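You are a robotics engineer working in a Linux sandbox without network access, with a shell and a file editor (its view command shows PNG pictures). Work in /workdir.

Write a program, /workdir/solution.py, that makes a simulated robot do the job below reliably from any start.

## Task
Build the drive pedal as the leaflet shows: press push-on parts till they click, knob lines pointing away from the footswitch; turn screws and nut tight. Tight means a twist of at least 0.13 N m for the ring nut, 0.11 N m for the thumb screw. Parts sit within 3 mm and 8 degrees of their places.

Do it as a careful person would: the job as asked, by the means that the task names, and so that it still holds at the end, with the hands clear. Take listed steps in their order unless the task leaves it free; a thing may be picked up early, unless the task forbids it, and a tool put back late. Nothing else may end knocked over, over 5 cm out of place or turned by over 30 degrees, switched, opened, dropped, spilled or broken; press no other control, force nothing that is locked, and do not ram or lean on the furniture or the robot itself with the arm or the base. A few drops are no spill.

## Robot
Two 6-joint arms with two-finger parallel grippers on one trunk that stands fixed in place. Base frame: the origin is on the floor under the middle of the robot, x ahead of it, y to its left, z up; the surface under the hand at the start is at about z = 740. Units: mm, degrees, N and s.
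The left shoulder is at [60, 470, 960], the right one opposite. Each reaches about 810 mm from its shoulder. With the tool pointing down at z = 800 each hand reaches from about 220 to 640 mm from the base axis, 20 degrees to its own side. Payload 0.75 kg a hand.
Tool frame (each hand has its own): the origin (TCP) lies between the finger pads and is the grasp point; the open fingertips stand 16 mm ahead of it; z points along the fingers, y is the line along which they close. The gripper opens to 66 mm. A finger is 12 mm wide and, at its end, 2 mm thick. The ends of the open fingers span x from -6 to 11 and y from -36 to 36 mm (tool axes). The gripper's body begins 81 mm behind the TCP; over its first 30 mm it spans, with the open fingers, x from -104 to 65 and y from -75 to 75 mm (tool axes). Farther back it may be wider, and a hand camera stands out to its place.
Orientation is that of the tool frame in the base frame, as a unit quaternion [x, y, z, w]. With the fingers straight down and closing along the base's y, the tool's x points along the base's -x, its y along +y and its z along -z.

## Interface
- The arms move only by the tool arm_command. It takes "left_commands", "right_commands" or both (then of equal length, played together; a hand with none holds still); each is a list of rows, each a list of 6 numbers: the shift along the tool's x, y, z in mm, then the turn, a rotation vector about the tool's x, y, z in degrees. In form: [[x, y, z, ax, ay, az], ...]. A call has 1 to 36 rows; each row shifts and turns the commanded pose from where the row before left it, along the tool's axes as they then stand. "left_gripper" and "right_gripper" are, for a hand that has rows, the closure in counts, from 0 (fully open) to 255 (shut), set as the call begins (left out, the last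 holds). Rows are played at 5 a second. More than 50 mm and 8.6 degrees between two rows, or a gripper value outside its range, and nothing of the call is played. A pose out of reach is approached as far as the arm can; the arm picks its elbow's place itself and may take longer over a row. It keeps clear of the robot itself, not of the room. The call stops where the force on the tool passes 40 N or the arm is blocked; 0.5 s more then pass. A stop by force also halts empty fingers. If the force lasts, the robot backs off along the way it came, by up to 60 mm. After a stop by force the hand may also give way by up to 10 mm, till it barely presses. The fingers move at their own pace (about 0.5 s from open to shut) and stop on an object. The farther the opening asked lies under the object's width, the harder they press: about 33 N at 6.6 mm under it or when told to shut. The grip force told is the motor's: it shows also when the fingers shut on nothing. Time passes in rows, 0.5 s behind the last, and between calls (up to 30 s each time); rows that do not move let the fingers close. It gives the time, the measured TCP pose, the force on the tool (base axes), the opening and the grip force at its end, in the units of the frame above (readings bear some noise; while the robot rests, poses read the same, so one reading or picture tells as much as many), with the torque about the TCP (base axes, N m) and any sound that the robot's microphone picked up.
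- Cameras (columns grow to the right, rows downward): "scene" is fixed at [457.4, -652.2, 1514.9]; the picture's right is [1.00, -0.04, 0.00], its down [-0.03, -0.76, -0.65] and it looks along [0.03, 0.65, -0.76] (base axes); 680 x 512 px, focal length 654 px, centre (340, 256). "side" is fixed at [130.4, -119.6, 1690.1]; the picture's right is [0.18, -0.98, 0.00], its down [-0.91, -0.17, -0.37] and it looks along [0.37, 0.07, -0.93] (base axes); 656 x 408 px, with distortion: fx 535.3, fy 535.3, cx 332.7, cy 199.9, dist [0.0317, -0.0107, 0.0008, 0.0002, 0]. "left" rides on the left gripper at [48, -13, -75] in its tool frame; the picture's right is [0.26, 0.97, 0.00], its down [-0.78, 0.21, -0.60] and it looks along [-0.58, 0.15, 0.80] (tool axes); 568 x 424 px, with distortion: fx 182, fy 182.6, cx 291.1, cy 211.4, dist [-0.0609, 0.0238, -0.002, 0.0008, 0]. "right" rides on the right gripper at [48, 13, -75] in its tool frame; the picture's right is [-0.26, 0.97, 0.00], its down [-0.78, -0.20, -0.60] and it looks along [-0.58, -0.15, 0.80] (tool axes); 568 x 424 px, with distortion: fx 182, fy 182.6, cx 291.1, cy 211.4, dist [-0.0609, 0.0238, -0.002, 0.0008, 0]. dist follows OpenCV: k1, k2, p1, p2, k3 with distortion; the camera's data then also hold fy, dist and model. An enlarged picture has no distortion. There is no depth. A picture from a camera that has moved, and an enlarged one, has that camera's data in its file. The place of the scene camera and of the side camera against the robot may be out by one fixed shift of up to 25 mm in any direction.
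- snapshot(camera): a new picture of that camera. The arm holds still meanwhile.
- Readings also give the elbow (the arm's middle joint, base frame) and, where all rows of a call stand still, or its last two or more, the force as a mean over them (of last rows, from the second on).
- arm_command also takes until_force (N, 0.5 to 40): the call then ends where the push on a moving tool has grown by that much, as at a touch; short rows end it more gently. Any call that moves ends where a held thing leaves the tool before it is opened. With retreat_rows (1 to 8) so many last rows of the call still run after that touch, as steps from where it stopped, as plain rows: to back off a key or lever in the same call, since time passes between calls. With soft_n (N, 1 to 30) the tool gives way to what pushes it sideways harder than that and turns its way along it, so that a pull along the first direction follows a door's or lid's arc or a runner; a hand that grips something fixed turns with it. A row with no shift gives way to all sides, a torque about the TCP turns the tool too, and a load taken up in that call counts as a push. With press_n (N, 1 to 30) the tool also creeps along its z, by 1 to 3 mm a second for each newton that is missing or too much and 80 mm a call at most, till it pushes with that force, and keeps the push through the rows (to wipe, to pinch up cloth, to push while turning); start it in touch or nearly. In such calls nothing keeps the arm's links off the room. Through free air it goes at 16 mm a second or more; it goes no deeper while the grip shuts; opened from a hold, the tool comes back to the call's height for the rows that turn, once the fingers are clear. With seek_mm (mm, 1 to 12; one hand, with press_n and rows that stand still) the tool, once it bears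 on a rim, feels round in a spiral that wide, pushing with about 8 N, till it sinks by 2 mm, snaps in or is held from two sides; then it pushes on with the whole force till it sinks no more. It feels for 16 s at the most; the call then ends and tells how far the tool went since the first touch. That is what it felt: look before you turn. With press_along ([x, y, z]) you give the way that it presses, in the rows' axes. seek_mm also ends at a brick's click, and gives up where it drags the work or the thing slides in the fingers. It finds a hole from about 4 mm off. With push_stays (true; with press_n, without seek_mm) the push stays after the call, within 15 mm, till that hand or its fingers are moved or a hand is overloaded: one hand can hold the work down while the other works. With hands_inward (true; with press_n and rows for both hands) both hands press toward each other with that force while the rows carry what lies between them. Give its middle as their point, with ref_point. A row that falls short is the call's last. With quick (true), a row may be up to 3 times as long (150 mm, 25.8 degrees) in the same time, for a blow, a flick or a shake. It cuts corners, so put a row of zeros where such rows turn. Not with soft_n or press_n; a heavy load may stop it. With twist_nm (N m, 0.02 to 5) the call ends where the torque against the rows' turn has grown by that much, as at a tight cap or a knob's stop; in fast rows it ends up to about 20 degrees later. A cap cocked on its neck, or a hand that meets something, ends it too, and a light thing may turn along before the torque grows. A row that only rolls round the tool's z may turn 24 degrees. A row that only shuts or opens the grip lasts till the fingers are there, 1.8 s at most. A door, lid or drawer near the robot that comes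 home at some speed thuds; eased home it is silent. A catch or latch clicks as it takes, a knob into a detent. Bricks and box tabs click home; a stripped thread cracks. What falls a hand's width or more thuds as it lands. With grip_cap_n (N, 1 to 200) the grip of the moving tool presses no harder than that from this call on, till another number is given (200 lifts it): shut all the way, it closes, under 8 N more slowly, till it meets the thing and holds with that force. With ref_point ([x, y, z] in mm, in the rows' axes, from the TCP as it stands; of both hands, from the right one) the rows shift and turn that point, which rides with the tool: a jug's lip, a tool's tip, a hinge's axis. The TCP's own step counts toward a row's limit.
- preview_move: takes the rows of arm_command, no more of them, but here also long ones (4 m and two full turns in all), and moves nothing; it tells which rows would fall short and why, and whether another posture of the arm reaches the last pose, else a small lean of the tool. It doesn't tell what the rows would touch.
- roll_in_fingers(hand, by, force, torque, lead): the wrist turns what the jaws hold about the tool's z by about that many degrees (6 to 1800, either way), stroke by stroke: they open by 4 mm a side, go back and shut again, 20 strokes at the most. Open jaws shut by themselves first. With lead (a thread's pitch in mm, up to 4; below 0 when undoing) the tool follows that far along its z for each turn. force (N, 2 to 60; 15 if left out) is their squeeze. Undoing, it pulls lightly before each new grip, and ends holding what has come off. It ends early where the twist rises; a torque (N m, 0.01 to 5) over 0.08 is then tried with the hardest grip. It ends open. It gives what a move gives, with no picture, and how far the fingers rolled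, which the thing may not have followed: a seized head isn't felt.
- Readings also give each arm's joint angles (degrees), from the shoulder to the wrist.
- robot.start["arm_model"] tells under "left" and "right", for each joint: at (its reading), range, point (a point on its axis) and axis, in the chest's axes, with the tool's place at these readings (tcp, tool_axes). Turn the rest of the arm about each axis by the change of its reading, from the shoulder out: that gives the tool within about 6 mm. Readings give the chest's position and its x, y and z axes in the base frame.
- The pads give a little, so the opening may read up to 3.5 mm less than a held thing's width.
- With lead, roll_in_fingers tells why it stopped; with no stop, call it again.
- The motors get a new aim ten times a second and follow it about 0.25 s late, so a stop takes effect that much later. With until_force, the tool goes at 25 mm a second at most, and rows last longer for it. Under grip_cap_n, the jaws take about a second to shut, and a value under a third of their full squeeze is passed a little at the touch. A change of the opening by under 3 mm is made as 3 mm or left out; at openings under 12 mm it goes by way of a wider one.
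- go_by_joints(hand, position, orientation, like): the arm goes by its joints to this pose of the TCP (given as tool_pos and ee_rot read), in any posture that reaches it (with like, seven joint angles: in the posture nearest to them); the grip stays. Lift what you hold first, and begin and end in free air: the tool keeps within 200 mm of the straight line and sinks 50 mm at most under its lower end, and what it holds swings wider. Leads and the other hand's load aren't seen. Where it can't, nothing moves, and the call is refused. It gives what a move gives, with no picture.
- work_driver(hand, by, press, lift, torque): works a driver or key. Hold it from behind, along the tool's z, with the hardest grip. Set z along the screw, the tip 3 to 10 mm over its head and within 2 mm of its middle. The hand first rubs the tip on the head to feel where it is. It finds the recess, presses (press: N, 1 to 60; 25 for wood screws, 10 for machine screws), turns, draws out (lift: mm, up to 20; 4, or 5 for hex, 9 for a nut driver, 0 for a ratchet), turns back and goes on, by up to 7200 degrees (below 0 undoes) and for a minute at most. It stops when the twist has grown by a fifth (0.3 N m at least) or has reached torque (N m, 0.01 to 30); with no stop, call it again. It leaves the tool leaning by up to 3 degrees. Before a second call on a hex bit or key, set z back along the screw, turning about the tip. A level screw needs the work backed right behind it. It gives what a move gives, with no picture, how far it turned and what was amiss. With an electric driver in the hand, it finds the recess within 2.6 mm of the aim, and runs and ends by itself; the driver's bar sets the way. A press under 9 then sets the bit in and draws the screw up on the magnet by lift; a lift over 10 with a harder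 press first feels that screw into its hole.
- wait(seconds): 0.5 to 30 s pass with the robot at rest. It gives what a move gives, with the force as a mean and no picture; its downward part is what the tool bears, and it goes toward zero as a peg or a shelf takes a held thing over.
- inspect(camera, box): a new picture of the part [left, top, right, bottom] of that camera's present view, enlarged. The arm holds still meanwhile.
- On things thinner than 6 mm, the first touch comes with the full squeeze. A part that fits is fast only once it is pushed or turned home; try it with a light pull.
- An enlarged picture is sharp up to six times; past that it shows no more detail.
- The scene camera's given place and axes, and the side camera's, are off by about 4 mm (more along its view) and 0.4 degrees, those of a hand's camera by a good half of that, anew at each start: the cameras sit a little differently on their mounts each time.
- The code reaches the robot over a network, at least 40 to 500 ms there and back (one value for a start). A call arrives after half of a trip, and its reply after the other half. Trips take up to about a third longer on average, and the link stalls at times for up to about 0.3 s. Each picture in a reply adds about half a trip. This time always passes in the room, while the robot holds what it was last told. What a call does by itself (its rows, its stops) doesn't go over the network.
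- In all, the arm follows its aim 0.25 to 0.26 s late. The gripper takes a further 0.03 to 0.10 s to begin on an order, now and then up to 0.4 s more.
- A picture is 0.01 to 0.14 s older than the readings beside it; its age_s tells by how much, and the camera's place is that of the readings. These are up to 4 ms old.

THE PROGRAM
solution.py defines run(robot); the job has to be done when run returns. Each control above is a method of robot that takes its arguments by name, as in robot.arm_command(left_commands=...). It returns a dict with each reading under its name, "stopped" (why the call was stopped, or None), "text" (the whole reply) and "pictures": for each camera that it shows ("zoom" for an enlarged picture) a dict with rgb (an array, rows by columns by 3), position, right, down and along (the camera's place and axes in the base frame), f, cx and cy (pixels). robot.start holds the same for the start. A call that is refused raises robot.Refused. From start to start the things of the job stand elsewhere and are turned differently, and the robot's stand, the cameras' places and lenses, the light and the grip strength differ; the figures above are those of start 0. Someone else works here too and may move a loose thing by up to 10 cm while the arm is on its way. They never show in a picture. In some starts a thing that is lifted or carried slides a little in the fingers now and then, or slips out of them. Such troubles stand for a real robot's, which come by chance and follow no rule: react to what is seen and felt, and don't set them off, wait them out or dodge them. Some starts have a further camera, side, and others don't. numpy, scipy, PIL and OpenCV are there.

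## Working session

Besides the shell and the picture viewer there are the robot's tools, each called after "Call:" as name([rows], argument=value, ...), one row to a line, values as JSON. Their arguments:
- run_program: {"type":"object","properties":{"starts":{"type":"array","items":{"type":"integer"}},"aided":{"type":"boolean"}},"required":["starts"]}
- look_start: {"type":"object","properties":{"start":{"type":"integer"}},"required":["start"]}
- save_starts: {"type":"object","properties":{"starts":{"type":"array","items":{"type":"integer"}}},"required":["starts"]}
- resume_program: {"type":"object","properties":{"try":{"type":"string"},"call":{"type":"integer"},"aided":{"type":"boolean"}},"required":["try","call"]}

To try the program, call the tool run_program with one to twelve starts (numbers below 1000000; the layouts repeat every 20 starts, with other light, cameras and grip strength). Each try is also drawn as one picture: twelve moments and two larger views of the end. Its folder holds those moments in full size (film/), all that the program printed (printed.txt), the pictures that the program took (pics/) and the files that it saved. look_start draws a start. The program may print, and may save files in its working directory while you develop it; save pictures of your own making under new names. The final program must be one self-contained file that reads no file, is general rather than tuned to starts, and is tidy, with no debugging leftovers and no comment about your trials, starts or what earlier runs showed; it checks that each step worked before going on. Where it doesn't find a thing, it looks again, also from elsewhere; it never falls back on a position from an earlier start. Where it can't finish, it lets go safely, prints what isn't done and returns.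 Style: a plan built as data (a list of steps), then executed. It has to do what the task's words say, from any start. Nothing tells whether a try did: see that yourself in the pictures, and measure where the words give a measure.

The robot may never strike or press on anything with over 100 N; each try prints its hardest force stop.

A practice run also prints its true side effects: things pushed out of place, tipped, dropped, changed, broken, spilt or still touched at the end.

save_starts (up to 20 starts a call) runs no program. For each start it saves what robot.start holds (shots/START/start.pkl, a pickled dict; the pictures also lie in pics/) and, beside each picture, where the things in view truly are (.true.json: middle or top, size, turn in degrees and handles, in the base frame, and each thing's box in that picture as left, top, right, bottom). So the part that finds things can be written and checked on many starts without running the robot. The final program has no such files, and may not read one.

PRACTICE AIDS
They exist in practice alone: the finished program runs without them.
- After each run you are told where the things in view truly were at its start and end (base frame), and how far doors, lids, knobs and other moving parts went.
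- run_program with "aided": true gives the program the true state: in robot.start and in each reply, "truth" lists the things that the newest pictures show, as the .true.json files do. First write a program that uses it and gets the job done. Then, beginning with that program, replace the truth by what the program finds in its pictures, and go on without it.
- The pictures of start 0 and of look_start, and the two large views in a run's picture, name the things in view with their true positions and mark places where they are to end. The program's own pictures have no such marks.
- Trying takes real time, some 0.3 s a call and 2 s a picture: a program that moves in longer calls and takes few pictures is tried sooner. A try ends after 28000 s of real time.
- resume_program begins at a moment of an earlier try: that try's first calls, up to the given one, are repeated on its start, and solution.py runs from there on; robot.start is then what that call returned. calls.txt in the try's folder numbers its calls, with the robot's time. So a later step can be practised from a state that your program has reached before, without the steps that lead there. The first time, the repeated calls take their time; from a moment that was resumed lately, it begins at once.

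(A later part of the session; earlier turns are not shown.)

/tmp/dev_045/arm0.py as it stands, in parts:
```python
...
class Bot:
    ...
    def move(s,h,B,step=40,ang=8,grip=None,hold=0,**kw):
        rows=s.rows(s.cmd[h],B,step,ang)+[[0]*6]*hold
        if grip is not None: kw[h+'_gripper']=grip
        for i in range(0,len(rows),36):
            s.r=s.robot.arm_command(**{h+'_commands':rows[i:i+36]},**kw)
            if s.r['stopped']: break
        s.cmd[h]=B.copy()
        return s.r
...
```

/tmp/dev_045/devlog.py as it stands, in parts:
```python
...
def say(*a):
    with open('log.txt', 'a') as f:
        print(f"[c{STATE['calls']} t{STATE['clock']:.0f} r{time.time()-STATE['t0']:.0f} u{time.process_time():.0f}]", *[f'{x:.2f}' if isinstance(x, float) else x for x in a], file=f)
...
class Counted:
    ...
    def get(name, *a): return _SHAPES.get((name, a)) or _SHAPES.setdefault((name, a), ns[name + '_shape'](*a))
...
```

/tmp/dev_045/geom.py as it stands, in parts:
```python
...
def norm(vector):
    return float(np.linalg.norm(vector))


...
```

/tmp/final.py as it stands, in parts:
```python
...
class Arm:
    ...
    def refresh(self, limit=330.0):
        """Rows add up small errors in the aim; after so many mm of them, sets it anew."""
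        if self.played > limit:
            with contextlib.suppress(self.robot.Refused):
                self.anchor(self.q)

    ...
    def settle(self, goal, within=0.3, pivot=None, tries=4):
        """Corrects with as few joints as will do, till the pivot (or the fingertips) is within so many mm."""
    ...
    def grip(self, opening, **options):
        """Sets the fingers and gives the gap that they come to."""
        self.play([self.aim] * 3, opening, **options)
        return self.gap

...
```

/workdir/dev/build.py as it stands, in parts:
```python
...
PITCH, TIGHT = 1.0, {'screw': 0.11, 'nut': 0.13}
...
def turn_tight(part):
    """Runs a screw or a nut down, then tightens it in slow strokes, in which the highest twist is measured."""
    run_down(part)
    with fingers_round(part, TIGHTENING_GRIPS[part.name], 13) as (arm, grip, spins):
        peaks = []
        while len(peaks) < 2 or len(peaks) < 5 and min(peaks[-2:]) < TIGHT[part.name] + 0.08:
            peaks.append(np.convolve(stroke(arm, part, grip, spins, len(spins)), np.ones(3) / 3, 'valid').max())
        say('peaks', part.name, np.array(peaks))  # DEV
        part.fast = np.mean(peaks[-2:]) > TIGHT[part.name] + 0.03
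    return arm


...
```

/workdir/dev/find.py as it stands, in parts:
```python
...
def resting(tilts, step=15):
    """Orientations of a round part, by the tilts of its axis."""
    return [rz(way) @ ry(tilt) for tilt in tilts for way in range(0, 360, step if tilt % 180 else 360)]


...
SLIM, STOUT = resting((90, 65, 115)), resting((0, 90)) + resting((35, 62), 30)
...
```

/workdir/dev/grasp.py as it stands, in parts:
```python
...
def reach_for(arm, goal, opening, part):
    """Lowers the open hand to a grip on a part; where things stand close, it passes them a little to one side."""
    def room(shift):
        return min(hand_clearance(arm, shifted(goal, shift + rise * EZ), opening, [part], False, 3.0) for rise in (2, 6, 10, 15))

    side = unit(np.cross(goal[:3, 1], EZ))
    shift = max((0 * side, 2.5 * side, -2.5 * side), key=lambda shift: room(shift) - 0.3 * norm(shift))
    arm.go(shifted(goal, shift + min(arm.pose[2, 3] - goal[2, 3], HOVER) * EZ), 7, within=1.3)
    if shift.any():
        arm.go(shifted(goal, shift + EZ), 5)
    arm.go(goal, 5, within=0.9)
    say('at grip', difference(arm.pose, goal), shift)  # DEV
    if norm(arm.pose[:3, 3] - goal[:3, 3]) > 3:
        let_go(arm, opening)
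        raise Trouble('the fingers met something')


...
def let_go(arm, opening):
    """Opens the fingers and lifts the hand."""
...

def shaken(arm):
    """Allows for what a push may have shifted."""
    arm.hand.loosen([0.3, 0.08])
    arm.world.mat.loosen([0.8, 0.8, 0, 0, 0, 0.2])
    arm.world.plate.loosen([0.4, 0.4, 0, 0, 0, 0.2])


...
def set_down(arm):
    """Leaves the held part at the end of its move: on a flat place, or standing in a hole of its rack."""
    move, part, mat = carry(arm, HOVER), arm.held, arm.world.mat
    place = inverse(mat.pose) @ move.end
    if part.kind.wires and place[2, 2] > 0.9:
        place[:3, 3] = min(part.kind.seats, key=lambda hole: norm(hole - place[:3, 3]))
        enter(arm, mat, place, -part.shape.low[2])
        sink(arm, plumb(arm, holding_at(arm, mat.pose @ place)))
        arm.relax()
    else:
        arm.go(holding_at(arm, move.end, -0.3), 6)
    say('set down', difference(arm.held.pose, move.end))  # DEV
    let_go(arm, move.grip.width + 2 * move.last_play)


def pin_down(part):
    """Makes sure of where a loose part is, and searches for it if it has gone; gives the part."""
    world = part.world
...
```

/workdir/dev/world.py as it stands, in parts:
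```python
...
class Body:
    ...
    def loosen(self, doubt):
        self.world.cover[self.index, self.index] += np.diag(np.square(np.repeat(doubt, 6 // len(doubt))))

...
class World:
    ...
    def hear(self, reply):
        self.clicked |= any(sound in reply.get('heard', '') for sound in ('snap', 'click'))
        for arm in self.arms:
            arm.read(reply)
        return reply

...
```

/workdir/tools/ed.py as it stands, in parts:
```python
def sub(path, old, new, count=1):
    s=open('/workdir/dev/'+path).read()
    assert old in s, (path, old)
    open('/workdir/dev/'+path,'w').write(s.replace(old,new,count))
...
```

```bash
cd /workdir; cat dev/find.py dev/motion.py dev/mat.py
```

```text
from motion import *  # DEV


# ---------------------------------------------------------------- telling the parts in a picture

def resting(tilts, step=15):
    """Orientations of a round part, by the tilts of its axis."""
    return [rz(way) @ ry(tilt) for tilt in tilts for way in range(0, 360, step if tilt % 180 else 360)]


def headings(step, *tilts):
    return [rz(way) @ tilt for tilt in (np.eye(3), *tilts) for way in range(0, 360, step)]


# Tests on the logarithms of red and of blue against green, and on the brightness against the whole picture.
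COLOURS = {
    'blue': lambda red, blue, light: (blue > 0.26) & (blue - red > 0.48),
    'red': lambda red, blue, light: red > 0.75,
    'orange': lambda red, blue, light: (red > 0.25) & (red < 1.2),
    'yellow': lambda red, blue, light: blue < -0.9,
    'brass': lambda red, blue, light: (blue < -0.45) & (blue > -1.1) & (red < 0.4),
    'black': lambda red, blue, light: (light < 0.55) & (abs(blue) < 0.4) & (abs(red) < 0.45),
    'grey': lambda red, blue, light: (light > 0.5) & (abs(blue) < 0.3) & (abs(red) < 0.25),
    'white': lambda red, blue, light: (light > 1.0) & (abs(blue) < 0.3) & (abs(red) < 0.25),
    'any': lambda red, blue, light: light > 0}


class Kind:
    """A sort of part: its shape, its colour, its ways to lie, its seats on the mat and what marks its foot."""

    def __init__(self, name, shape, colour, share, rests, count=1, seats=(), wires=False, hole=0.0, band=False):
        self.name, self.shape, self.colour, self.share = name, shape, COLOURS[colour], share
        self.rests, self.count, self.seats, self.wires, self.hole = np.array(rests), count, seats, wires, hole
        self.round, self.skin = not len(shape.blocks), shape.skin(shape.reach / 5) - shape.middle
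        self.ends = np.array([shape.low, shape.high]) * (EZ if self.round else 1)
        self.weight, self.marked = 0.8 if colour == 'grey' else 1.0, wires or hole > 0 or band


SLIM, STOUT = resting((90, 65, 115)), resting((0, 90)) + resting((35, 62), 30)
KINDS = {kind.name: kind for kind in (
    Kind('plate', plate_shape(), 'any', 0, [rz(way) for way in range(-24, 25, 4)], 0),
    Kind('shell', shell_shape(), 'orange', 0.5, headings(5)),
    Kind('board', board_shape(), 'any', 0, headings(8, rx(14), rx(-14), ry(8), ry(-8))),
    Kind('battery', battery_shape(), 'blue', 0.25, headings(10, rx(13), rx(-13), ry(16), ry(-16), ry(36), ry(-36), ry(90)), band=True),
    Kind('transistor', transistor_shape(), 'grey', 0.55, SLIM, 3, RACK_HOLES, wires=True),
    Kind('lamp', lamp_shape(), 'red', 0.45, SLIM, 1, RACK_HOLES, wires=True),
    Kind('yellow capacitor', capacitor_shape(), 'yellow', 0.15, SLIM, 1, RACK_HOLES, wires=True),
    Kind('blue capacitor', capacitor_shape(), 'blue', 0.15, SLIM, 1, RACK_HOLES, wires=True),
    Kind('screw', screw_shape(), 'brass', 0.45, SLIM + resting((180,)), 2, SCREW_HOLES, wires=True),
    Kind('washer', washer_shape(), 'white', 0.45, resting((0,)) + resting((25, 50), 30), 1, PEGS),
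    Kind('nut', nut_shape(), 'grey', 0.35, STOUT, 1, PEGS),
    Kind('cap', cap_shape(), 'black', 0.45, STOUT, hole=4.3),
    Kind('knob', knob_shape(), 'white', 0.5, STOUT, 3, hole=3.4))}
SMALL = [kind for kind in KINDS.values() if kind.shape.reach < 40]
DISC = np.array([(r * math.cos(2.4 * k), r * math.sin(2.4 * k)) for k, r in enumerate(np.sqrt((np.arange(300) + 0.5) / 300))])


def coloured(view, kind, rgb):
    """Which of these values from the view have the kind's colour."""
    red, green, blue = np.moveaxis(rgb + 4.0, -1, 0)
    return kind.colour(np.log(red / green), np.log(blue / green), (red + green + blue) / 3 / view.brightness)


def colour_share(view, kind, pixels):
    return coloured(view, kind, view.rgb.reshape(-1, 3)[view.lookup(pixels)]).mean()


def colour_patches(view, kind, point):
    """The place, if any, at about the height of the point, that is most filled with the kind's colour."""
    shares = cv2.GaussianBlur(coloured(view, kind, view.rgb).astype(np.float32), (0, 0), 8 * view.scale(point))
    _, most, _, pixel = cv2.minMaxLoc(shares)
    return [view.on_level(pixel, point[2])] if kind.share and most > 0.45 else []


def has_colour(view, kind, points):
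    """Whether the inside of this outline has the kind's colour."""
    corners = cv2.convexHull(view.project(points).astype(np.float32))[:, 0]
    middle = (corners.min(0) + corners.max(0)) / 2
    inside = middle + (corners - middle)[:, None] * np.sqrt(np.linspace(0.03, 0.88, 10))[:, None]
    return colour_share(view, kind, inside.reshape(-1, 2)) >= kind.share


def guesses(view, kind, point, radius, count=3):
    """The poses of a kind, about at the point, whose outlines best lie on edges."""
    shape, scale, ray = kind.shape, view.scale(point), unit(point - view.eye)
    middles = point + np.outer((-(kind.rests[:, 2] @ kind.skin.T).min(1) - 5) / min(ray[2], -0.3), ray)
    sketches = np.array([shape.sketch(k) for k in (-ray @ kind.rests @ VIEWPOINTS.T).argmax(1)])
    turned = kind.rests.transpose(0, 2, 1)
    pixels, normals = view.normals((sketches[:, 0] - shape.middle) @ turned + middles[:, None], sketches[:, 1] @ turned)
    stride = max(0.4 * math.sqrt(shape.reach), 1.5 / scale)
    steps = np.arange(-int(radius / stride), int(radius / stride) + 1) * stride * scale
    shifts = grid(steps, steps).astype(np.float32)
    shifts = shifts[np.linalg.norm(shifts, axis=1) <= radius * scale]
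    scores = np.array([view.edge_scores(own.astype(np.float32) + shifts[:, None], across, 0.55 * stride * scale).mean(1)
                       for own, across in zip(pixels, normals)])
    found = []
    for k in np.argsort(-scores.max(1)):
        middle = view.on_level(view.project(middles[k]) + shifts[scores[k].argmax()], middles[k, 2])
        pose = frame(middle - kind.rests[k] @ shape.middle, kind.rests[k])
        if all(np.abs(apply(pose, kind.ends) - apply(other, kind.ends)).max() > 0.3 * shape.reach for other in found):
            found.append(pose)
        if len(found) == count or scores[k].max() < 0.42:
            break
    return found


def level_at(world, x, y):
    """The height of what is known to lie under that place, the small parts left out."""
    return max(TABLE, *[body.pose[2, 3] + body.shape.top_at(*apply(inverse(body.pose), (x, y, body.pose[2, 3]))[:2])
                        for body in world.solids() if body.shape.reach > 40 and body.pose[2, 2] > 0.9])


def ground_at(world, view, pixel, height):
    """Where something so high above its support is, if it is seen at that pixel."""
    for z in np.arange(TABLE + 66, TABLE - 3, -3):
        level = level_at(world, *view.on_level(pixel, z + height)[:2])
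        if level > z - 1.5:
            return view.on_level(pixel, (level if level < z + 4 else z) + height)


class Scene:
    """A view, set against what is known: which of its edges are explained, and what the others may be."""

    def __init__(self, world, view):
        self.world, self.view, self.veils = world, view, world.veils(view)
        self.known = np.zeros((view.height, view.width), np.uint8)
        for body in world.solids(world.room):
            self.explain(body)

    def explain(self, body):
        view = self.view
        points = view.outline(body.shape, body.pose, self.world.veils(view, body), 4000)[0]
        pixels = view.project(points).astype(np.int32)
        for (u, v), point in zip(pixels, points):
            cv2.circle(self.known, (int(u), int(v)), int((0.6 + 0.35 * body.shape.spacing) * view.scale(point)), 1, -1)
        if len(pixels) > 2 and body.shape.reach < 40:
            cv2.fillConvexPoly(self.known, cv2.convexHull(pixels), 1)

    def spots(self, scale):
        """The places where the picture has corners that nothing known explains."""
        thin, angle = self.view.ridges()
        strange = (thin & (self.known == 0)).astype(np.float32)
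        size, c, s = [cv2.GaussianBlur(strange * part, (0, 0), 5 * scale)
                      for part in (1, np.cos(2 * DEG * angle, dtype=np.float32), np.sin(2 * DEG * angle, dtype=np.float32))]
        corners = (size - np.hypot(c, s)) * scale * 2 * np.pi * 25
        rows, columns = np.nonzero((corners > 6) & (corners == cv2.dilate(corners, np.ones((int(12 * scale) | 1,) * 2))))
        spots = [ground_at(self.world, self.view, (columns[k], rows[k]), 5) for k in np.argsort(-corners[rows, columns])]
        return [spot for spot in spots if 230 < spot[0] < 800 and -520 < spot[1] < 340 and self.view.open_to(spot[None], self.veils)[0]]

    def merit(self, kind, pose):
        """How much of the unexplained picture a part at this pose accounts for, in all directions."""
        view, shape = self.view, kind.shape
        whole = len(shape.outline(apply(inverse(pose), view.eye))[0])
        points, tangents = view.outline(shape, pose, self.veils, whole)
        if len(points) < 0.6 * whole or not has_colour(view, kind, points):
            return 0.0
        pixels, normals = view.normals(points, tangents)
        own = self.known.ravel()[view.lookup(pixels)] == 0
        if own.sum() < 0.45 * whole:
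            return 0.0
        pixels, normals = pixels[own], normals[own]
        matched = match(np.zeros(len(pixels)), *view.edges_near(pixels, normals, 4), 1.0)[2]
        ways = (normals @ np.array([along(angle)[:2] for angle in range(0, 180, 15)]).T) ** 6
        weakest = (matched @ ways / (ways.sum(0) + 1)).min()
        return (0.5 * matched.mean() + 0.5 * weakest - 0.25) * (own.sum() * shape.spacing / 80) ** 0.4

    def hypotheses(self, kind, point, radius):
        """Likely poses of a kind near the point, each with its weight: in the seats on the mat, and loose."""
        view, shape = self.view, kind.shape
        middle, scale = view.project(point), view.scale(point)
        least = 0.4 * kind.share * min(1.0, (shape.high - shape.low).min() / 2 / (radius + 4)) ** 2
        if colour_share(view, kind, middle + DISC * (radius + 4) * scale) < least:
            return
        for seat in kind.seats:
            pose = self.world.mat.pose @ frame(seat)
            if norm(view.project(apply(pose, shape.middle)) - middle) < (radius + 6) * scale:
                yield pose, 1.3
        for pose in guesses(view, kind, point, radius):
            height = -(pose[2, :3] @ kind.skin.T).min()
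            place = ground_at(self.world, view, view.project(apply(pose, shape.middle)), height)
            weight = (0.6 if place[2] - height > MAT_TOP + 3 else 1.0) * (0.6 if kind.seats is PEGS else 1.0)
            pose = shifted(pose, place - apply(pose, shape.middle))
            yield pose, weight
            if kind.name == 'shell':
                yield flipped(shape, pose), weight

    def recognise(self, kinds, point, radius, wanted=()):
        """The part near the point that best explains the picture: its merit, kind and pose. None if there is none."""
        best = 0, None
        for kind in kinds:
            shape, size = kind.shape, math.sqrt(kind.shape.reach)
            cover = np.diag(np.square([0.35 * size, 0.35 * size, 2, 22 / size, 22 / size, 22 / size]))
            for pose, weight in self.hypotheses(kind, point, radius + 0.6 * shape.reach * (shape.reach > 20)):
                pivot = apply(pose, shape.middle)
                pose = nudged(pose, fit_outlines(self.view, [(shape, pose, pivot, self.veils)], cover)[0], pivot)
                merit = self.merit(kind, pose)
                if merit > 0 and kind.marked:
                    marks = [foot_marks(self.view, self.veils, kind, end) for end in (pose, flipped(shape, pose))]
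                    pose = flipped(shape, pose) if marks[1] > marks[0] and weight <= 1 else pose
                    merit += 0.15 * max(marks) * kind.wires
                merit *= weight * kind.weight
                rank = merit * (1.6 if kind in wanted else 1)
                if merit > 0.08 and rank > best[0]:
                    best = rank, (merit, kind, pose)
        return best[1]


def flipped(shape, pose):
    """The pose of a part with its body end for end."""
    if len(shape.blocks):
        return pose @ frame((*(shape.blocks[0, :2] + shape.blocks[0, 3:5]), 0), rz(180))
    return pose @ frame((0, 0, shape.rods[shape.rods[:, 2] > 3, 4].max() if shape.low[2] < 0 else shape.rods[0, 4]), rx(180))


def foot_marks(view, veils, kind, pose):
    """From -1 to 1, how clearly the picture shows the foot's wires, hole or copper band where this pose has them."""
    shape, facing = kind.shape, angle_between(pose[:3, 2], pose[:3, 3] - view.eye)
    if not kind.round:
        points = apply(pose, grid(range(-9, 10, 3), (-19, -16, -13), [17.1]))
        points = points[view.open_to(points, veils)]
        return 1 - 2 * colour_share(view, kind, view.project(points)) if len(points) > 5 else 0.0
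    if kind.wires:
        points = apply(pose, np.outer(np.linspace(-1.2, -4.4, 13), EZ))
        points = points[view.open_to(points, [*veils, (Shape().core(0, 0, shape.high[0], 0, 11), inverse(pose), 0.3)])]
        if len(points) < 5:
            return 0.0
        aside = np.outer(np.linspace(-3.2, 3.2, 33), unit(np.cross(pose[:3, 2], pose[:3, 3] - view.eye)))
        profile = view.sample(view.project(points[:, None] + aside), 0.7).mean(0)
        strength = math.sqrt(((2 * profile[3:-3] - profile[6:] - profile[:-6]) ** 2).mean()) / 5
    else:
        spokes = np.array([along(angle) for angle in range(0, 360, 12)])
        if facing > 68 or view.open_to(apply(pose, kind.hole * spokes - 0.5 * EZ), veils).mean() < 0.6:
            return 0.0
        light = view.sample(view.project(apply(pose, spokes[:, None] * (kind.hole + np.linspace(-1.4, 1.4, 9))[:, None])), 1.0)
        strength = np.percentile((light[:, 2:] - light[:, :-2]).mean(2).max(1), 30) / 3
    return float(np.clip(math.log(max(strength, 0.01)), -1, 1))


def knob_line(view, pose):
    """The angle of the dark line on a knob's top, about its axis; None where it does not show."""
    angles = np.arange(360)
    spokes = np.array([along(angle) for angle in angles])[:, None] * np.linspace(2.5, 7, 10)[:, None]
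    light = view.sample(view.project(apply(pose, spokes + 17 * EZ)), 1.0).mean(2)
    dark = (np.median(light) - light.mean(1)).clip(0)
    near = np.abs(wrap(angles - dark.argmax())) < 35
    if dark.max() < 0.25 * np.median(light) or dark[~near].max() > 0.6 * dark.max():
        return None
    return dark.argmax() + np.average(wrap(angles - dark.argmax())[near], weights=(dark[near] - 0.3 * dark.max()).clip(0))
from arm import *  # DEV


# ---------------------------------------------------------------- moving among the things

CRUISE = 840.0
SIGHT = unit((-0.17, 0, 1))
STANCES = np.array([rz(way) @ ry(180 - lean) @ rz(roll + way) for lean in (0, 15, 30, 45, 60)
                    for way in range(0, 360, 30 if lean else 360) for roll in range(0, 360, 30)])


@functools.cache
def finger_skin():
    points = []
    for depth in np.r_[np.arange(0, 24, 1.5), np.arange(24, 97, 4)]:
        corners = finger_corners(min(depth, 68), 1) + 0.02 * depth * np.array([(-1, 0, 0), (1, 0, 0), (1, 1, 0), (-1, 1, 0)])
        corners[:, 2] = -depth
        for a, b in zip(corners, np.roll(corners, 1, 0)):
            points += list(np.linspace(a, b, int(norm(b - a) / (1.5 + depth / 15)) + 1, endpoint=False))
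    return np.array(points)


@functools.cache
def skin_of(shape, spacing, grow=0.0):
    return shape.skin(spacing, grow)


def hand_skin(arm, gap, loaded=True):
    """Points on the fingers, the palm and what the hand holds, in the hand's frame."""
    finger = finger_skin() + EY * gap / 2
    points = [finger, finger * (1, -1, 1), skin_of(arm.hand.shape, 11, 4)]
    if loaded and arm.held:
        points.append(apply(arm.held.local, skin_of(arm.held.shape, 3)))
    return np.vstack(points)


def clearance(world, points, but=(), limit=8.0):
    """How far these points keep from all that is known to stand about."""
    low, high = points.min(0), points.max(0)
    bodies = world.standing(*but)
    middles = np.array([body.middle for body in bodies])
    for body, gap in zip(bodies, np.linalg.norm(np.maximum(np.maximum(low - middles, middles - high), 0), axis=1)):
        if gap < body.shape.reach + limit and limit > -1:
            limit = body.shape.clearance(apply(inverse(body.pose), points), limit)
    return limit


def hidden_share(arm, hand, point, size, but):
    """How much of the surroundings of a point the things hide from the camera of a hand at this pose."""
    marks = point + size * np.array([(0, 0, 0), (1, 0, 0), (-1, 0, 0), (0, 1, 0), (0, -1, 0)])
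    eye, hidden = apply(hand, arm.camera.local[:3, 3]), np.zeros(len(marks), bool)
    for body in arm.world.standing(arm.world.room, *but):
        if norm(body.middle - point) < body.shape.reach + norm(eye - point):
            back = inverse(body.pose)
            hidden |= body.shape.hides(apply(back, marks), apply(back, eye))
    return hidden.mean()


def hand_clearance(arm, pose, gap, but=(), loaded=True, limit=8.0):
    return clearance(arm.world, apply(pose, hand_skin(arm, gap, loaded)), but, limit)


def sweep(start, end):
    return [start + (end - start) * share for share in eased(np.abs((end - start) * PACE).max(), 8.0)]


def hoisted(arm, q, skin, inward=0.0):
    """The posture with the hand raised as far as it must be to pass over the things."""
    pose = arm.pose_at(q)
    lack = max(CRUISE - apply(pose, skin)[:, 2].min(), 0)
    for back in np.arange(inward, inward + 60, 3) if lack or inward else ():
        raised = arm.postures(shifted(pose, lack * EZ + back * unit((arm.shoulder - pose[:3, 3]) * (1, 1, 0))))
        if raised[2] > LOWEST[2] - 6:
            return np.clip(q + wrap(raised - q), LOWEST - 4, HIGHEST + 4)
    return q


def ways_to(arm, goal, gap):
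    """Ways to the goal as three legs of postures: direct, then over the things, then also nearer to the shoulder."""
    end, skin = arm.postures(goal), hand_skin(arm, gap)
    yield [], sweep(arm.q, end), []
    for inward in (0, 50, 110):
        with contextlib.suppress(Trouble):
            up, over = hoisted(arm, arm.q, skin), hoisted(arm, end, skin)
            stops = [up, hoisted(arm, up, skin, inward), hoisted(arm, over, skin, inward), over]
            across = [hoisted(arm, q, skin) for a, b in zip(stops, stops[1:]) for q in sweep(a, b)]
            yield arm.straight(arm.pose_at(up), 25), across, arm.straight(goal, 18, arm.pose_at(over))


def travel(arm, goal, opening=None):
    """Takes the hand to the goal by the first way that is free."""
    if not leeway(arm.postures(goal)) > -4:
        raise Trouble('a place is out of reach')
    if arm.astray:
        arm.regain()
    arm.refresh(2500)
    gap, best = max(arm.gap, opening or 0), (-np.inf, None)
    for up, across, down in ways_to(arm, goal, gap):
        stops = np.array([*([arm.q] + up)[-1:], *across])
        probes = np.vstack([stops[-1], *np.linspace(stops[:-1], stops[1:], 3, endpoint=False)])
        room = min(hand_clearance(arm, arm.pose_at(q), gap, limit=12) for q in probes)
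        if room > best[0] + 1:
            best = room, up + across + down
        if room >= 11:
            break
    if best[0] < 1:
        raise Trouble('there is no free way')
    arm.follow(best[1] or [arm.q], opening)


def rest_pose(arm):
    return frame(arm.shoulder * (1, 0.93, 0) + (270, 0, 900), ry(180))


def retire(arm):
    if norm(arm.pose[:3, 3] - rest_pose(arm)[:3, 3]) > 25:
        travel(arm, rest_pose(arm))


def effort(arm, q):
    """How unwelcome postures are: far from the present one, near a limit or near full stretch."""
    return (np.abs((q - arm.q) * PACE).max(-1) / 100 + np.maximum(10 - leeway(q), 0) / 5
            + np.maximum(45 - q[..., 2], 0) / 15)


def viewpoint(arm, point, distance, way=-EZ, unlike=(), but=(), size=6.0):
    """A hand pose whose camera sees the point freely, about along the given way and not along the unlike ones."""
    rays, choices = STANCES @ SIGHT, []
    for stretch in (1, 1.25, 1.6):
        poses = np.tile(np.eye(4), (len(STANCES), 1, 1))
        poses[:, :3, :3] = STANCES
        poses[:, :3, 3] = point - stretch * distance * rays - STANCES @ arm.camera.local[:3, 3]
        q = arm.postures(poses)
        cost = effort(arm, q) + np.arccos((rays @ unit(way)).clip(-1, 1)) / DEG / 15 + 5 * (stretch - 1)
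        for other in unlike:
            cost += np.maximum(35 - np.arccos((rays @ unit(other)).clip(-1, 1)) / DEG, 0) / 4
        choices += [(cost[k], poses[k]) for k in np.flatnonzero((leeway(q) > 2) & (poses[:, 2, 3] > MAT_TOP + 38))]
    best = (np.inf, None)
    for cost, pose in sorted(choices, key=lambda choice: choice[0])[:150]:
        if cost < best[0] and hand_clearance(arm, pose, arm.gap, limit=17) >= 16:
            best = min(best, (cost + 6 * hidden_share(arm, pose, point, size, but), pose), key=lambda choice: choice[0])
    return best


def behold(arms, point, distance, radius, **wishes):
    """Brings the handiest camera to the point and takes a picture."""
    choices = [(*viewpoint(arm, point, distance, **wishes), arm) for arm in arms]
    _, pose, arm = min(choices, key=lambda choice: choice[0] + (norm(choice[2].pose[:3, 3] - rest_pose(choice[2])[:3, 3]) < 25))
    if pose is None:
        raise Trouble('a place cannot be looked at')
    make_room(arm)
    travel(arm, pose)
    return arm.look(point, radius)


def make_room(arm):
    for other in arm.world.arms:
        if other is not arm:
            retire(other)
from grasp import *  # DEV
import devlog  # DEV


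# ---------------------------------------------------------------- bringing the work mat within reach, and back

PULLING_GRIPS = {'right': grips((-70, -39.5, 3), 'x', 20, range(-25, 26, 5), (0.7,))
                 + grips((-108.5, 0, 2.6), 'y', 30, range(-15, 16, 5), (0.7,), cost=2)}
PUSHING_GRIPS = {'left': grips((-45, 178, 4), 'x', 8, range(-35, 36, 5), (1,)) + grips((-45, 186, 4), 'y', 34, range(-35, 36, 5), (1,)),
                 'right': grips((15, -226, 8), 'x', 26, range(-25, 26, 5), (1,)) + grips((85, -245, 7), 'x', 26, range(-25, 26, 5), (1,))}


def near_place(world):
    """Where the right hand reaches all of the pedal, on the line along which the mat follows its handle without turning."""
    places = [world.home @ frame(length * along(-143)) for length in range(0, 300, 5)]
    return min(places, key=lambda place: abs(norm(place[:2, 3] - SHOULDERS['right'][:2]) - 435))


def work_place(world):
    """Where the palm has room beside the trunk to turn the near screw."""
    return frame((450, max(near_place(world)[1, 3], -190), MAT_TOP), world.home[:3, :3])


def in_the_way(part, goal):
    """Whether a part is not wholly on the mat, and lies where the mat is to pass."""
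    mat, skin = part.world.mat, apply(part.pose, skin_of(part.shape, 3))
    half, here, there = mat.shape.high[:2], mat.pose[:2, 3], goal[:2, 3]
    if skin[:, 2].min() > MAT_TOP - 2.5 and (np.abs(apply(inverse(mat.pose), part.middle)[:2]) < half - 5).all():
        return False
    passed = np.abs(skin[:, :2] - np.linspace(here, there, 20)[:, None]) < half + np.linspace(0, 35, 20)[:, None, None]
    return bool(passed[1:].all(2).any())


def clear_the_way(world, goal):
    left = []
    for _ in range(16):
        for kind in missing(world, KINDS.values()):
            search(world, kind)
        blocking = [part for part in world.parts if part.known and part not in left and in_the_way(part, goal)]
        if not blocking:
            return
        part = pin_down(blocking[0])
        if in_the_way(part, goal) and not park(part, goal):
            left.append(part)
    raise Trouble('the way of the mat is not clear')


def drag(ends):
    """Draws what the hands grip over the table. Each force is raised till it slides, and then follows its hand's lag."""
    starts = {arm: arm.pose for arm in ends}
    states = {arm: (3.0 / len(ends), arm.pose[:3, 3], arm.pose[:3, 3]) for arm in ends}
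    whole = np.mean([(end - starts[arm])[:3, 3] * (1, 1, 0) for arm, end in ends.items()], axis=0)
    for _ in range(40):
        lacks, aims = {arm: (end - arm.pose)[:3, 3] * (1, 1, 0) for arm, end in ends.items()}, {}
        most = max(lack @ unit(whole) for lack in lacks.values())
        if most < 3:
            return
        for arm, end in ends.items():
            (force, goal, last), here, ahead = states[arm], arm.pose[:3, 3], lacks[arm] @ unit(whole)
            way, moved = unit(lacks[arm] + 12 * unit(whole)), norm((here - last)[:2])
            say('drag', arm.side, lacks[arm], here[2] - end[2, 3], force, devlog.force(arm))  # DEV
            waiting = most - ahead > 8 or ahead < 2
            force = max(force + np.clip(0.4 * (goal - here) @ way, -2, 2) + min(0.3 + 0.2 * ahead, 1.5) * (moved < 1.5 and not waiting), 0)
            if force > 20:
                raise Trouble('the mat does not slide')
            step = max(min(0.7 * most, 4 * moved + 0.5, 36) - (most - ahead), 0)
            states[arm] = force, here + step * way, here
            rotation = between(end, starts[arm], np.clip(2 * (ahead - step) / norm(whole), 0, 1))[:3, :3]
            before, after = arm.postures([frame((*(here + reach * way)[:2], end[2, 3]), rotation) for reach in (step - 1, step)])
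            # Outwards, the allowance for the joints' friction would press the mat onto the table.
            aim = arm.aim_for(after, np.sign(after - before).astype(int) * (whole @ (arm.shoulder - here) > 0), force * way)
            aims[arm] = [arm.aim + (aim - arm.aim) * share for share in eased(np.clip(most, 10, 36), 10)] + [aim]
        play(aims)
    raise Trouble('the mat does not slide')


def tow(world, goal, handles):
    """Grips blocks on the mat and slides it to the goal by them."""
    mat, moves = world.mat, []
    for arm in world.arms:
        retire(arm)
        if arm.side in handles:
            moves.append(plan_move(*[Station(arm, mat, [pose], options=handles[arm.side]) for pose in (mat.pose, goal)]))
    if any(move is NO_MOVE for move in moves):
        raise Trouble('the mat cannot be gripped')
    gripped = {}
    try:
        for move in moves:
            arm, opening = move.arm, move.grip.width + 2 * move.first_play
            travel(arm, shifted(mat.pose @ move.grip.pose, HOVER * EZ), opening)
            register(world, arm.look(apply(mat.pose, move.grip.pose[:3, 3]), 45))
            reach_for(arm, mat.pose @ move.grip.pose, opening, mat)
            gripped[arm] = arm.pose, opening
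            if abs(arm.grip(0) - move.grip.width + 1) > 3:
                raise Trouble('the fingers did not get the mat')
        mat.misses = 9
        drag({arm: goal @ inverse(mat.pose) @ arm.pose for arm in gripped})
    finally:
        for arm, (start, _) in gripped.items():
            mat.local = shifted(mat.local, (arm.pose - start)[:3, 3] * (1, 1, 0) / len(gripped))
            arm.relax()
        for arm, (_, opening) in gripped.items():
            let_go(arm, opening)
    measure_mat(world)
    say('mat', difference(mat.pose, goal))  # DEV


def move_mat(world, place, handles, limits):
    """Tows the mat to a place, and again while it is farther off than the limit for that try."""
    goal = place(world)
    for limit in limits:
        error = difference(world.mat.pose, goal)
        if norm(error[:2]) + 2 * abs(error[5]) < limit:
            return
        clear_the_way(world, goal)
        tow(world, goal, handles)


def home_place(world):
    return world.home
```

```bash
cd /workdir; ls runs/049_start100 | grep -v jpg | head -40; grep -l "pop" runs/04*/trace.txt runs/04*/log.txt runs/04*/calls.txt 2>/dev/null; cat dev/devlog.py
```

```text
calls.txt
film
film.png
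k0007.pkl
k0008.pkl
k0010.pkl
k0011.pkl
k0013.pkl
k0014.pkl
k0062.pkl
k0063.pkl
k0064.pkl
k0065.pkl
k0066.pkl
k0067.pkl
k0068.pkl
k0069.pkl
k0070.pkl
k0071.pkl
k0072.pkl
k0073.pkl
k0080.pkl
k0081.pkl
k0082.pkl
k0083.pkl
k0084.pkl
k0085.pkl
k0086.pkl
k0087.pkl
k0088.pkl
k0089.pkl
k0090.pkl
k0091.pkl
k0092.pkl
k0093.pkl
k0094.pkl
k0095.pkl
k0096.pkl
k0097.pkl
k0098.pkl
runs/045_start72/log.txt
runs/049_start100/log.txt
"""Development only: annotated pictures, a log file, and saved states for resume_program."""
import os, pickle, sys, time, cv2, numpy as np
np.set_printoptions(suppress=True, precision=2, linewidth=200, legacy='1.25')
STATE = dict(calls=0, n=0, clock=0.0, t0=time.time())
def say(*a):
    with open('log.txt', 'a') as f:
        print(f"[c{STATE['calls']} t{STATE['clock']:.0f} r{time.time()-STATE['t0']:.0f} u{time.process_time():.0f}]", *[f'{x:.2f}' if isinstance(x, float) else x for x in a], file=f)
def note(world, view, text=''):
    im = np.ascontiguousarray(view.rgb[..., ::-1])
    for b in world.solids():
        if len(b.shape.points):
            for u in view.project(view.outline(b.shape, b.pose, world.veils(view, b), 1500)[0]):
                cv2.circle(im, (int(round(u[0])), int(round(u[1]))), 0, (0, 255, 255), -1)
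    STATE['n'] += 1
    cv2.putText(im, f"{STATE['n']} {text}"[:70], (4, 16), 0, .45, (0, 255, 255), 1)
    cv2.imwrite(f"v{STATE['n']:04d}.jpg", im, [1, 88])
    say(f"v{STATE['n']}", view.camera.name[0], text)
class Counted:
    def __init__(self, robot): self.robot = robot; self.start = robot.start; self.Refused = robot.Refused
    def __getattr__(self, name):
        f = getattr(self.robot, name)
        def call(**kw):
            STATE['calls'] += 1
            if time.time() - STATE['t0'] > STATE.get('limit', 1e9): raise SystemExit('dev time limit')
            r = f(**kw)
            STATE['clock'] = r.get('clock', STATE['clock'])
            if r.get('truth'): STATE['truth'] = r['truth']
            if r.get('stopped') or r.get('heard'): say('  !', name, r.get('stopped'), r.get('heard'))
            new = {k for k in r if 'times' not in k and 'allow a turn' not in k and 'mean force' not in k} - STATE.setdefault('keys', set())
            if new and STATE['keys']: say('  new keys', {k: str(r[k])[:80] for k in new})
            STATE['keys'] |= new; STATE['reply'] = r
            if 'right_wrist_force' in r: STATE['moved'] = r
            return r
        return call
def _registry(ns):
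    reg = {'kind:' + k: v for k, v in ns['KINDS'].items()}
    reg.update({'shape:' + k: v.shape for k, v in ns['KINDS'].items()})
    return reg
def save(world, name, ns):
    reg = {id(v): k for k, v in _registry(ns).items()}; reg[id(world.arms[0].robot)] = 'robot'
    with open(f'{name}.state', 'wb') as f:
        p = pickle.Pickler(f); p.persistent_id = lambda o: reg.get(id(o)); p.dump((world, dict(calls=STATE['calls'], clock=STATE['clock'])))
    say('SAVED', name, 'call', STATE['calls'])
def load(path, robot, ns):
    reg = _registry(ns); reg['robot'] = robot
    with open(path, 'rb') as f:
        p = pickle.Unpickler(f); p.persistent_load = reg.__getitem__; world, st = p.load()
    STATE.update(st, t0=time.time()); world.clicked = False
    _shapes(world, ns)
    return world
def force(arm):
    """The force reading, and the one that the model expects."""
    import arm as A
    p, ax, T = A.chain(arm.shoulder, arm.q)
    J = A.jacobian(p, ax, (T @ A.inverse(A.TIP))[:3, 3]); J[:3] /= A.DEG
    wr = np.linalg.solve(J.T, A.STIFFNESS * (arm.aim - arm.aim_for(arm.q)))
    r = STATE['moved']
    return f"F {np.round(r[arm.side + '_wrist_force']).astype(int)} model {np.round(-wr[:3]).astype(int)}"

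def keep(world, view, others):
    """Saves the world and a view just before a fit, to be replayed offline by again()."""
    if STATE.get('offline'): return
    import find
    reg = {id(v): k for k, v in _registry(vars(find)).items()}; reg[id(world.arms[0].robot)] = 'robot'
    reg.update({id(a.lens['rgb']): 'lens' for a in world.arms}); reg[id(view.rgb)] = 'rgb'; reg[id(view.cache)] = 'cache'
    for b in world.bodies:
        if b.shape is not None and id(b.shape) not in reg: reg[id(b.shape)] = 'none'
    with open(f"k{STATE['n'] + 1:04d}.pkl", 'wb') as f:
        pickle.dump(cv2.imencode('.png', view.rgb)[1], f)
        p = pickle.Pickler(f); p.persistent_id = lambda o: reg.get(id(o)); p.dump((world, view, others))
def again(path, ns):
    STATE['offline'] = True
    with open(path, 'rb') as f:
        reg = _registry(ns); reg.update(robot=None, lens=np.zeros((424, 568, 3), np.uint8), rgb=cv2.imdecode(pickle.load(f), 1), cache={}, none=None)
        p = pickle.Unpickler(f); p.persistent_load = reg.__getitem__; world, view, others = p.load()
    _shapes(world, ns)
    pose = view.pose; view = ns['View'](dict(rgb=view.rgb, f=view.focal[0], fy=view.focal[1], cx=view.centre[0] + .5, cy=view.centre[1] + .5), view.camera); view.pose = pose
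    return world, view, others
_SHAPES = {}
def _shapes(world, ns):
    def get(name, *a): return _SHAPES.get((name, a)) or _SHAPES.setdefault((name, a), ns[name + '_shape'](*a))
    world.mat.shape, world.plate.shape, world.leaflet.shape, world.room.shape = get('mat'), get('plate'), get('leaflet'), get('room')
    for a in world.arms:
        a.hand.shape = get('palm')
        for f, k in zip(a.fingers, (-1, 1)): f.shape = get('finger', k)
def trouble():
    STATE['troubles'] = STATE.get('troubles', 0) + 1
    if STATE['troubles'] >= STATE.get('patience', 99): raise SystemExit('dev: too many troubles')

def trace(arm):
    r = STATE.get('moved')
    if r is None: return
    with open('trace.txt', 'a') as f:
        print(STATE['calls'], arm.side[0], 'p', arm.pose[:3, 3].round(1), 'aim-q', (arm.aim - arm.q).round(2), 'gap', arm.gap, 'F', np.round(r[arm.side + '_wrist_force']).astype(int), 'tw %.2f' % arm.twist, 'q', arm.q.round(1), file=f)
```

```bash
cd /workdir; grep -h "  ! " runs/04[0-9]*/log.txt | sed -E 's/^\[[^]]*\] +! //' | sort | uniq -c | sort -rn | head -20; grep -n -B12 -A12 "pop" runs/045_start72/log.txt | cut -c1-170; grep -n -B8 -A8 "pop" runs/049_start100/log.txt | cut -c1-170
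```

```text
    292 arm_command None snap
      5 arm_command stopped in row 8 (right hand): the held thing left the tool; the commanded pose is now the measured one None
      2 arm_command stopped in row 8 (right hand): the force on the tool passed its limit at 49 N (the readings are from after the stop); the commanded pose is now the measured one None
      2 arm_command stopped in row 7 (right hand): the force on the tool passed its limit at 52 N (the readings are from after the stop); the commanded pose is now the measured one None
      2 arm_command stopped in row 6 (right hand): the held thing left the tool; the commanded pose is now the measured one None
      2 arm_command stopped in row 5 (right hand): the force on the tool passed its limit at 41 N (the readings are from after the stop); the commanded pose is now the measured one None
      2 arm_command stopped in row 15 (right hand): the held thing left the tool; the commanded pose is now the measured one None
      2 arm_command stopped in row 14 (right hand): the held thing left the tool; the commanded pose is now the measured one None
      1 arm_command stopped in row 9 (right hand): the held thing left the tool; the commanded pose is now the measured one None
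      1 arm_command stopped in row 8 (right hand): the force on the tool passed its limit at 46 N (the readings are from after the stop); the commanded pose is now the measured one None
      1 arm_command stopped in row 7 (right hand): the held thing left the tool; the commanded pose is now the measured one None
      1 arm_command stopped in row 6 (right hand): the force on the tool passed its limit at 46 N (the readings are from after the stop); the commanded pose is now the measured one None
      1 arm_command stopped in row 6 (right hand): the force on the tool passed its limit at 44 N (the readings are from after the stop); the commanded pose is now the measured one None
      1 arm_command stopped in row 6 (right hand): the force on the tool passed its limit at 42 N (the readings are from after the stop); the commanded pose is now the measured one None
      1 arm_command stopped in row 6 (right hand): the force on the tool passed its limit at 41 N (the readings are from after the stop); the commanded pose is now the measured one None
      1 arm_command stopped in row 6 (right hand): the force on the tool passed its limit at 40 N (the readings are from after the stop); the commanded pose is now the measured one None
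      1 arm_command stopped in row 5 (right hand): the force on the tool passed its limit at 46 N (the readings are from after the stop); the commanded pose is now the measured one None
      1 arm_command stopped in row 4 (right hand): the force on the tool passed its limit at 47 N (the readings are from after the stop); the commanded pose is now the measured one None
      1 arm_command stopped in row 4 (right hand): the force on the tool passed its limit at 42 N (the readings are from after the stop); the commanded pose is now the measured one None
      1 arm_command stopped in row 4 (right hand): the force on the tool passed its limit at 40 N (the readings are from after the stop); the commanded pose is now the measured one None
1245-[c1701 t3802 r5199 u379] slip search 0.43 0.62
1246-[c1701 t3802 r5200 u380] v351 r knob:0.61/0.0 chi 0
1247-[c1701 t3802 r5200 u380] line 361.88
1248-[c1701 t3802 r5200 u380] in hand [ -1.85   0.18  -0.16  -0.38 -10.3   -2.03]
1249-[c1701 t3802 r5200 u380] new end 5.92
1250-[c1703 t3807 r5213 u380] v352 r knob:0.47/0.7 chi 9
1251-[c1703 t3807 r5214 u380] slip search 0.47 0.65
1252-[c1703 t3807 r5214 u381] v353 r knob:0.65/0.0 chi 0
1253-[c1703 t3807 r5214 u381] line 358.92
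1254-[c1703 t3807 r5214 u381] in hand [-1.9   0.5  -0.42 -1.91 -9.6   0.39]
1255-[c1704 t3809 r5218 u381] TROUBLE the way is out of reach
1256-[c1705 t3811 r5222 u381] new end 1.38
1257:[c1706 t3814 r5231 u382]   ! arm_command stopped in row 11 (right hand): the arm was blocked (hand on something outside); the commanded pose is now the measured one 
1258-[c1706 t3814 r5231 u382]   new keys {'stopped in row 11 (right hand)': 'the arm was blocked (hand on something outside); the commanded pose is now the m'}
1259-[c1706 t3814 r5231 u382] TROUBLE the arm was stopped (stopped in row 11 (right hand): the arm was blocked (hand on something outside); the commanded pose is now the 
1260-[c1707 t3815 r5233 u382] new end 1.38
1261-[c1717 t3843 r5255 u383] v354 r knob:0.69/2.7 chi 1
1262-[c1717 t3843 r5255 u383] line 364.32
1263-[c1719 t3848 r5258 u383] v355 r knob:0.71/0.9 chi 1
1264-[c1719 t3848 r5258 u383] line 1.69
1265-[c1719 t3848 r5258 u383] direct knob 0.06
1266-[c1719 t3848 r5258 u383] take knob right cost 0.06 z [ 0.  0. -1.] [ 0.02 -0.   -1.  ] [0. 0. 7.] [348.55  -2.13 757.48]
1267-[c1722 t3862 r5267 u384] v356 r knob:0.67/1.3 chi 2
1268-[c1722 t3862 r5267 u384] line 356.55
1269-[c1725 t3867 r5270 u384] at grip [ 0.29  0.27  0.05  0.06 -0.12  0.16] [-0. -0.  0.]
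243-[c370 t876 r1247 u109] lined up [-0.09 -0.13 -0.3   0.22 -0.3  -0.11]
244-[c371 t878 r1253 u109] enter 4.60 3.65 [ 0.74  0.39  3.65  0.16 -0.41 -0.02] F [-8 -3  7] model [-14  -4  17]
245-[c372 t880 r1260 u109] enter 4.60 1.66 [ 0.16  0.05  1.66 -0.07 -0.23  0.14] F [-6 -1  5] model [-10  -4  17]
246-[c373 t882 r1268 u109] sink 3 1.40 [ 0.55  0.01  1.4   0.02 -0.35  0.13] F [-7 -3 10] model [-12  -5  21]
247-[c374 t883 r1275 u109] push 4 [ 0.67  0.09  1.27  0.02 -0.36  0.13] F [-7 -4 12] model [-12  -5  23]
248-[c375 t885 r1285 u109] push 7 [ 0.86  0.22  1.06 -0.07 -0.42  0.18] F [-9 -5 17] model [-10  -5  24]
249-[c376 t887 r1293 u109]   ! arm_command None snap
250-[c376 t887 r1293 u109] push 10 [ 1.27  0.54  0.85 -0.17 -0.53  0.19] F [-9 -6 21] model [-8 -4 25]
251:[c377 t888 r1297 u109]   ! arm_command None pop
252-[c377 t888 r1297 u109] down (1.0247593068766006e-13, 0.0, 0.00011459665254114654)
253-[c380 t893 r1303 u109] v122 r shell:0.94/0.7 board:0.58/0.9 transistor:0.71/1.4 chi 7
254-[c380 t893 r1303 u109] sits transistor 0.35 1.42 0.23 True
255-[c380 t893 r1303 u109] SAVED p6 call 380
256-[c380 t893 r1303 u109] STEP 7 fit the lamp at (-26, 0) on the board
257-[c382 t899 r1308 u110] v123 r mat:0.77/0.9 lamp:0.72/5.3 chi 13
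258-[c384 t903 r1312 u110] v124 r mat:0.69/0.7 lamp:0.70/1.3 chi 7
259-[c387 t914 r1321 u110] v125 r mat:0.80/0.8 lamp:0.67/2.7 chi 15
```

```bash
cd /workdir; cp -r dev /tmp/dev_049; head -12 dev/geom.py; PYTHONPATH=tools python3 - <<'E'
from ed import *
sub('world.py', """        self.clicked |= any(sound in reply.get('heard', '') for sound in ('snap', 'click'))
""", """        for sound in re.findall('snap|click|pop', reply.get('heard', '')):
            self.clicked = sound != 'pop'
""")
sub('build.py', """        let_go(arm, move.grip.width + 2 * move.last_play)
        shaken(arm)
    return arm
""", """        let_go(arm, move.grip.width + 2 * move.last_play)
        part.fast = seat.fixing is None or clicked and world.clicked
        shaken(arm)
    return arm
""")
sub('build.py', """        shaken(arm)
        part.loosen([0.2, 0.2, 2, 1, 1, 0])
""", """        shaken(arm)
""")
sub('build.py', """        part.fast = np.mean(peaks[-2:]) > TIGHT[part.name] + 0.03
    return arm
""", """        part.fast = np.mean(peaks[-2:]) > TIGHT[part.name] + 0.03
    part.loosen([0.2, 0.2, 2, 1, 1, 0])
""")
sub('grasp.py', """    arm.go(goal, 5, within=0.9)
    say('at grip'""", """    arm.go(goal, 5, within=0.9)
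    if norm((arm.pose - goal)[:2, 3]) > 2:
        arm.refresh(0)
        arm.settle(goal, 1.2, tries=2)
    say('at grip'""")
sub('find.py', "SLIM, STOUT = resting((90, 65, 115)), resting((0, 90)) + resting((35, 62), 30)", "SLIM, STOUT = resting((90, 65, 115, 180)), resting((0, 90)) + resting((35, 62), 30)")
sub('find.py', "SLIM + resting((180,)), 2,", "SLIM, 2,")
E
grep -n "^import\|^from" dev/geom.py dev/shape.py dev/vis.py; cat tools/make.py
```

```text
import collections
import contextlib
import functools
import itertools
import math

import cv2
import numpy as np
from scipy.linalg import block_diag
from scipy.spatial import ConvexHull
from scipy.spatial.transform import Rotation

dev/geom.py:1:import collections
dev/geom.py:2:import contextlib
dev/geom.py:3:import functools
dev/geom.py:4:import itertools
dev/geom.py:5:import math
dev/geom.py:7:import cv2
dev/geom.py:8:import numpy as np
dev/geom.py:9:from scipy.linalg import block_diag
dev/geom.py:10:from scipy.spatial import ConvexHull
dev/geom.py:11:from scipy.spatial.transform import Rotation
dev/shape.py:1:from geom import *  # DEV
dev/vis.py:1:from models import *  # DEV
"""Joins the dev modules into one self-contained file: tools/make.py [target]"""
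import ast, re, sys
ORDER = 'geom shape models vis world arm motion find search grasp mat build'.split()
chunks = []
for name in ORDER:
    lines = [l for l in open(f'/workdir/dev/{name}.py').read().split('\n') if not l.rstrip().endswith('# DEV')]
    chunks.append('\n'.join(lines).strip('\n'))
text = re.sub(r'\n{4,}', '\n\n\n', '\n\n\n'.join(chunks)) + '\n'
ast.parse(text)
for word in ('DEV', 'devlog', 'say(', 'EXP', 'note(', 'verbose', 'truth', 'open('):
    for n, l in enumerate(text.split('\n'), 1):
        if word in l: print('LEFTOVER', n, l.strip()[:120])
open(sys.argv[1] if len(sys.argv) > 1 else '/workdir/solution.py', 'w').write(text)
print(text.count('\n'), 'lines; longest', max(map(len, text.split('\n'))))
```

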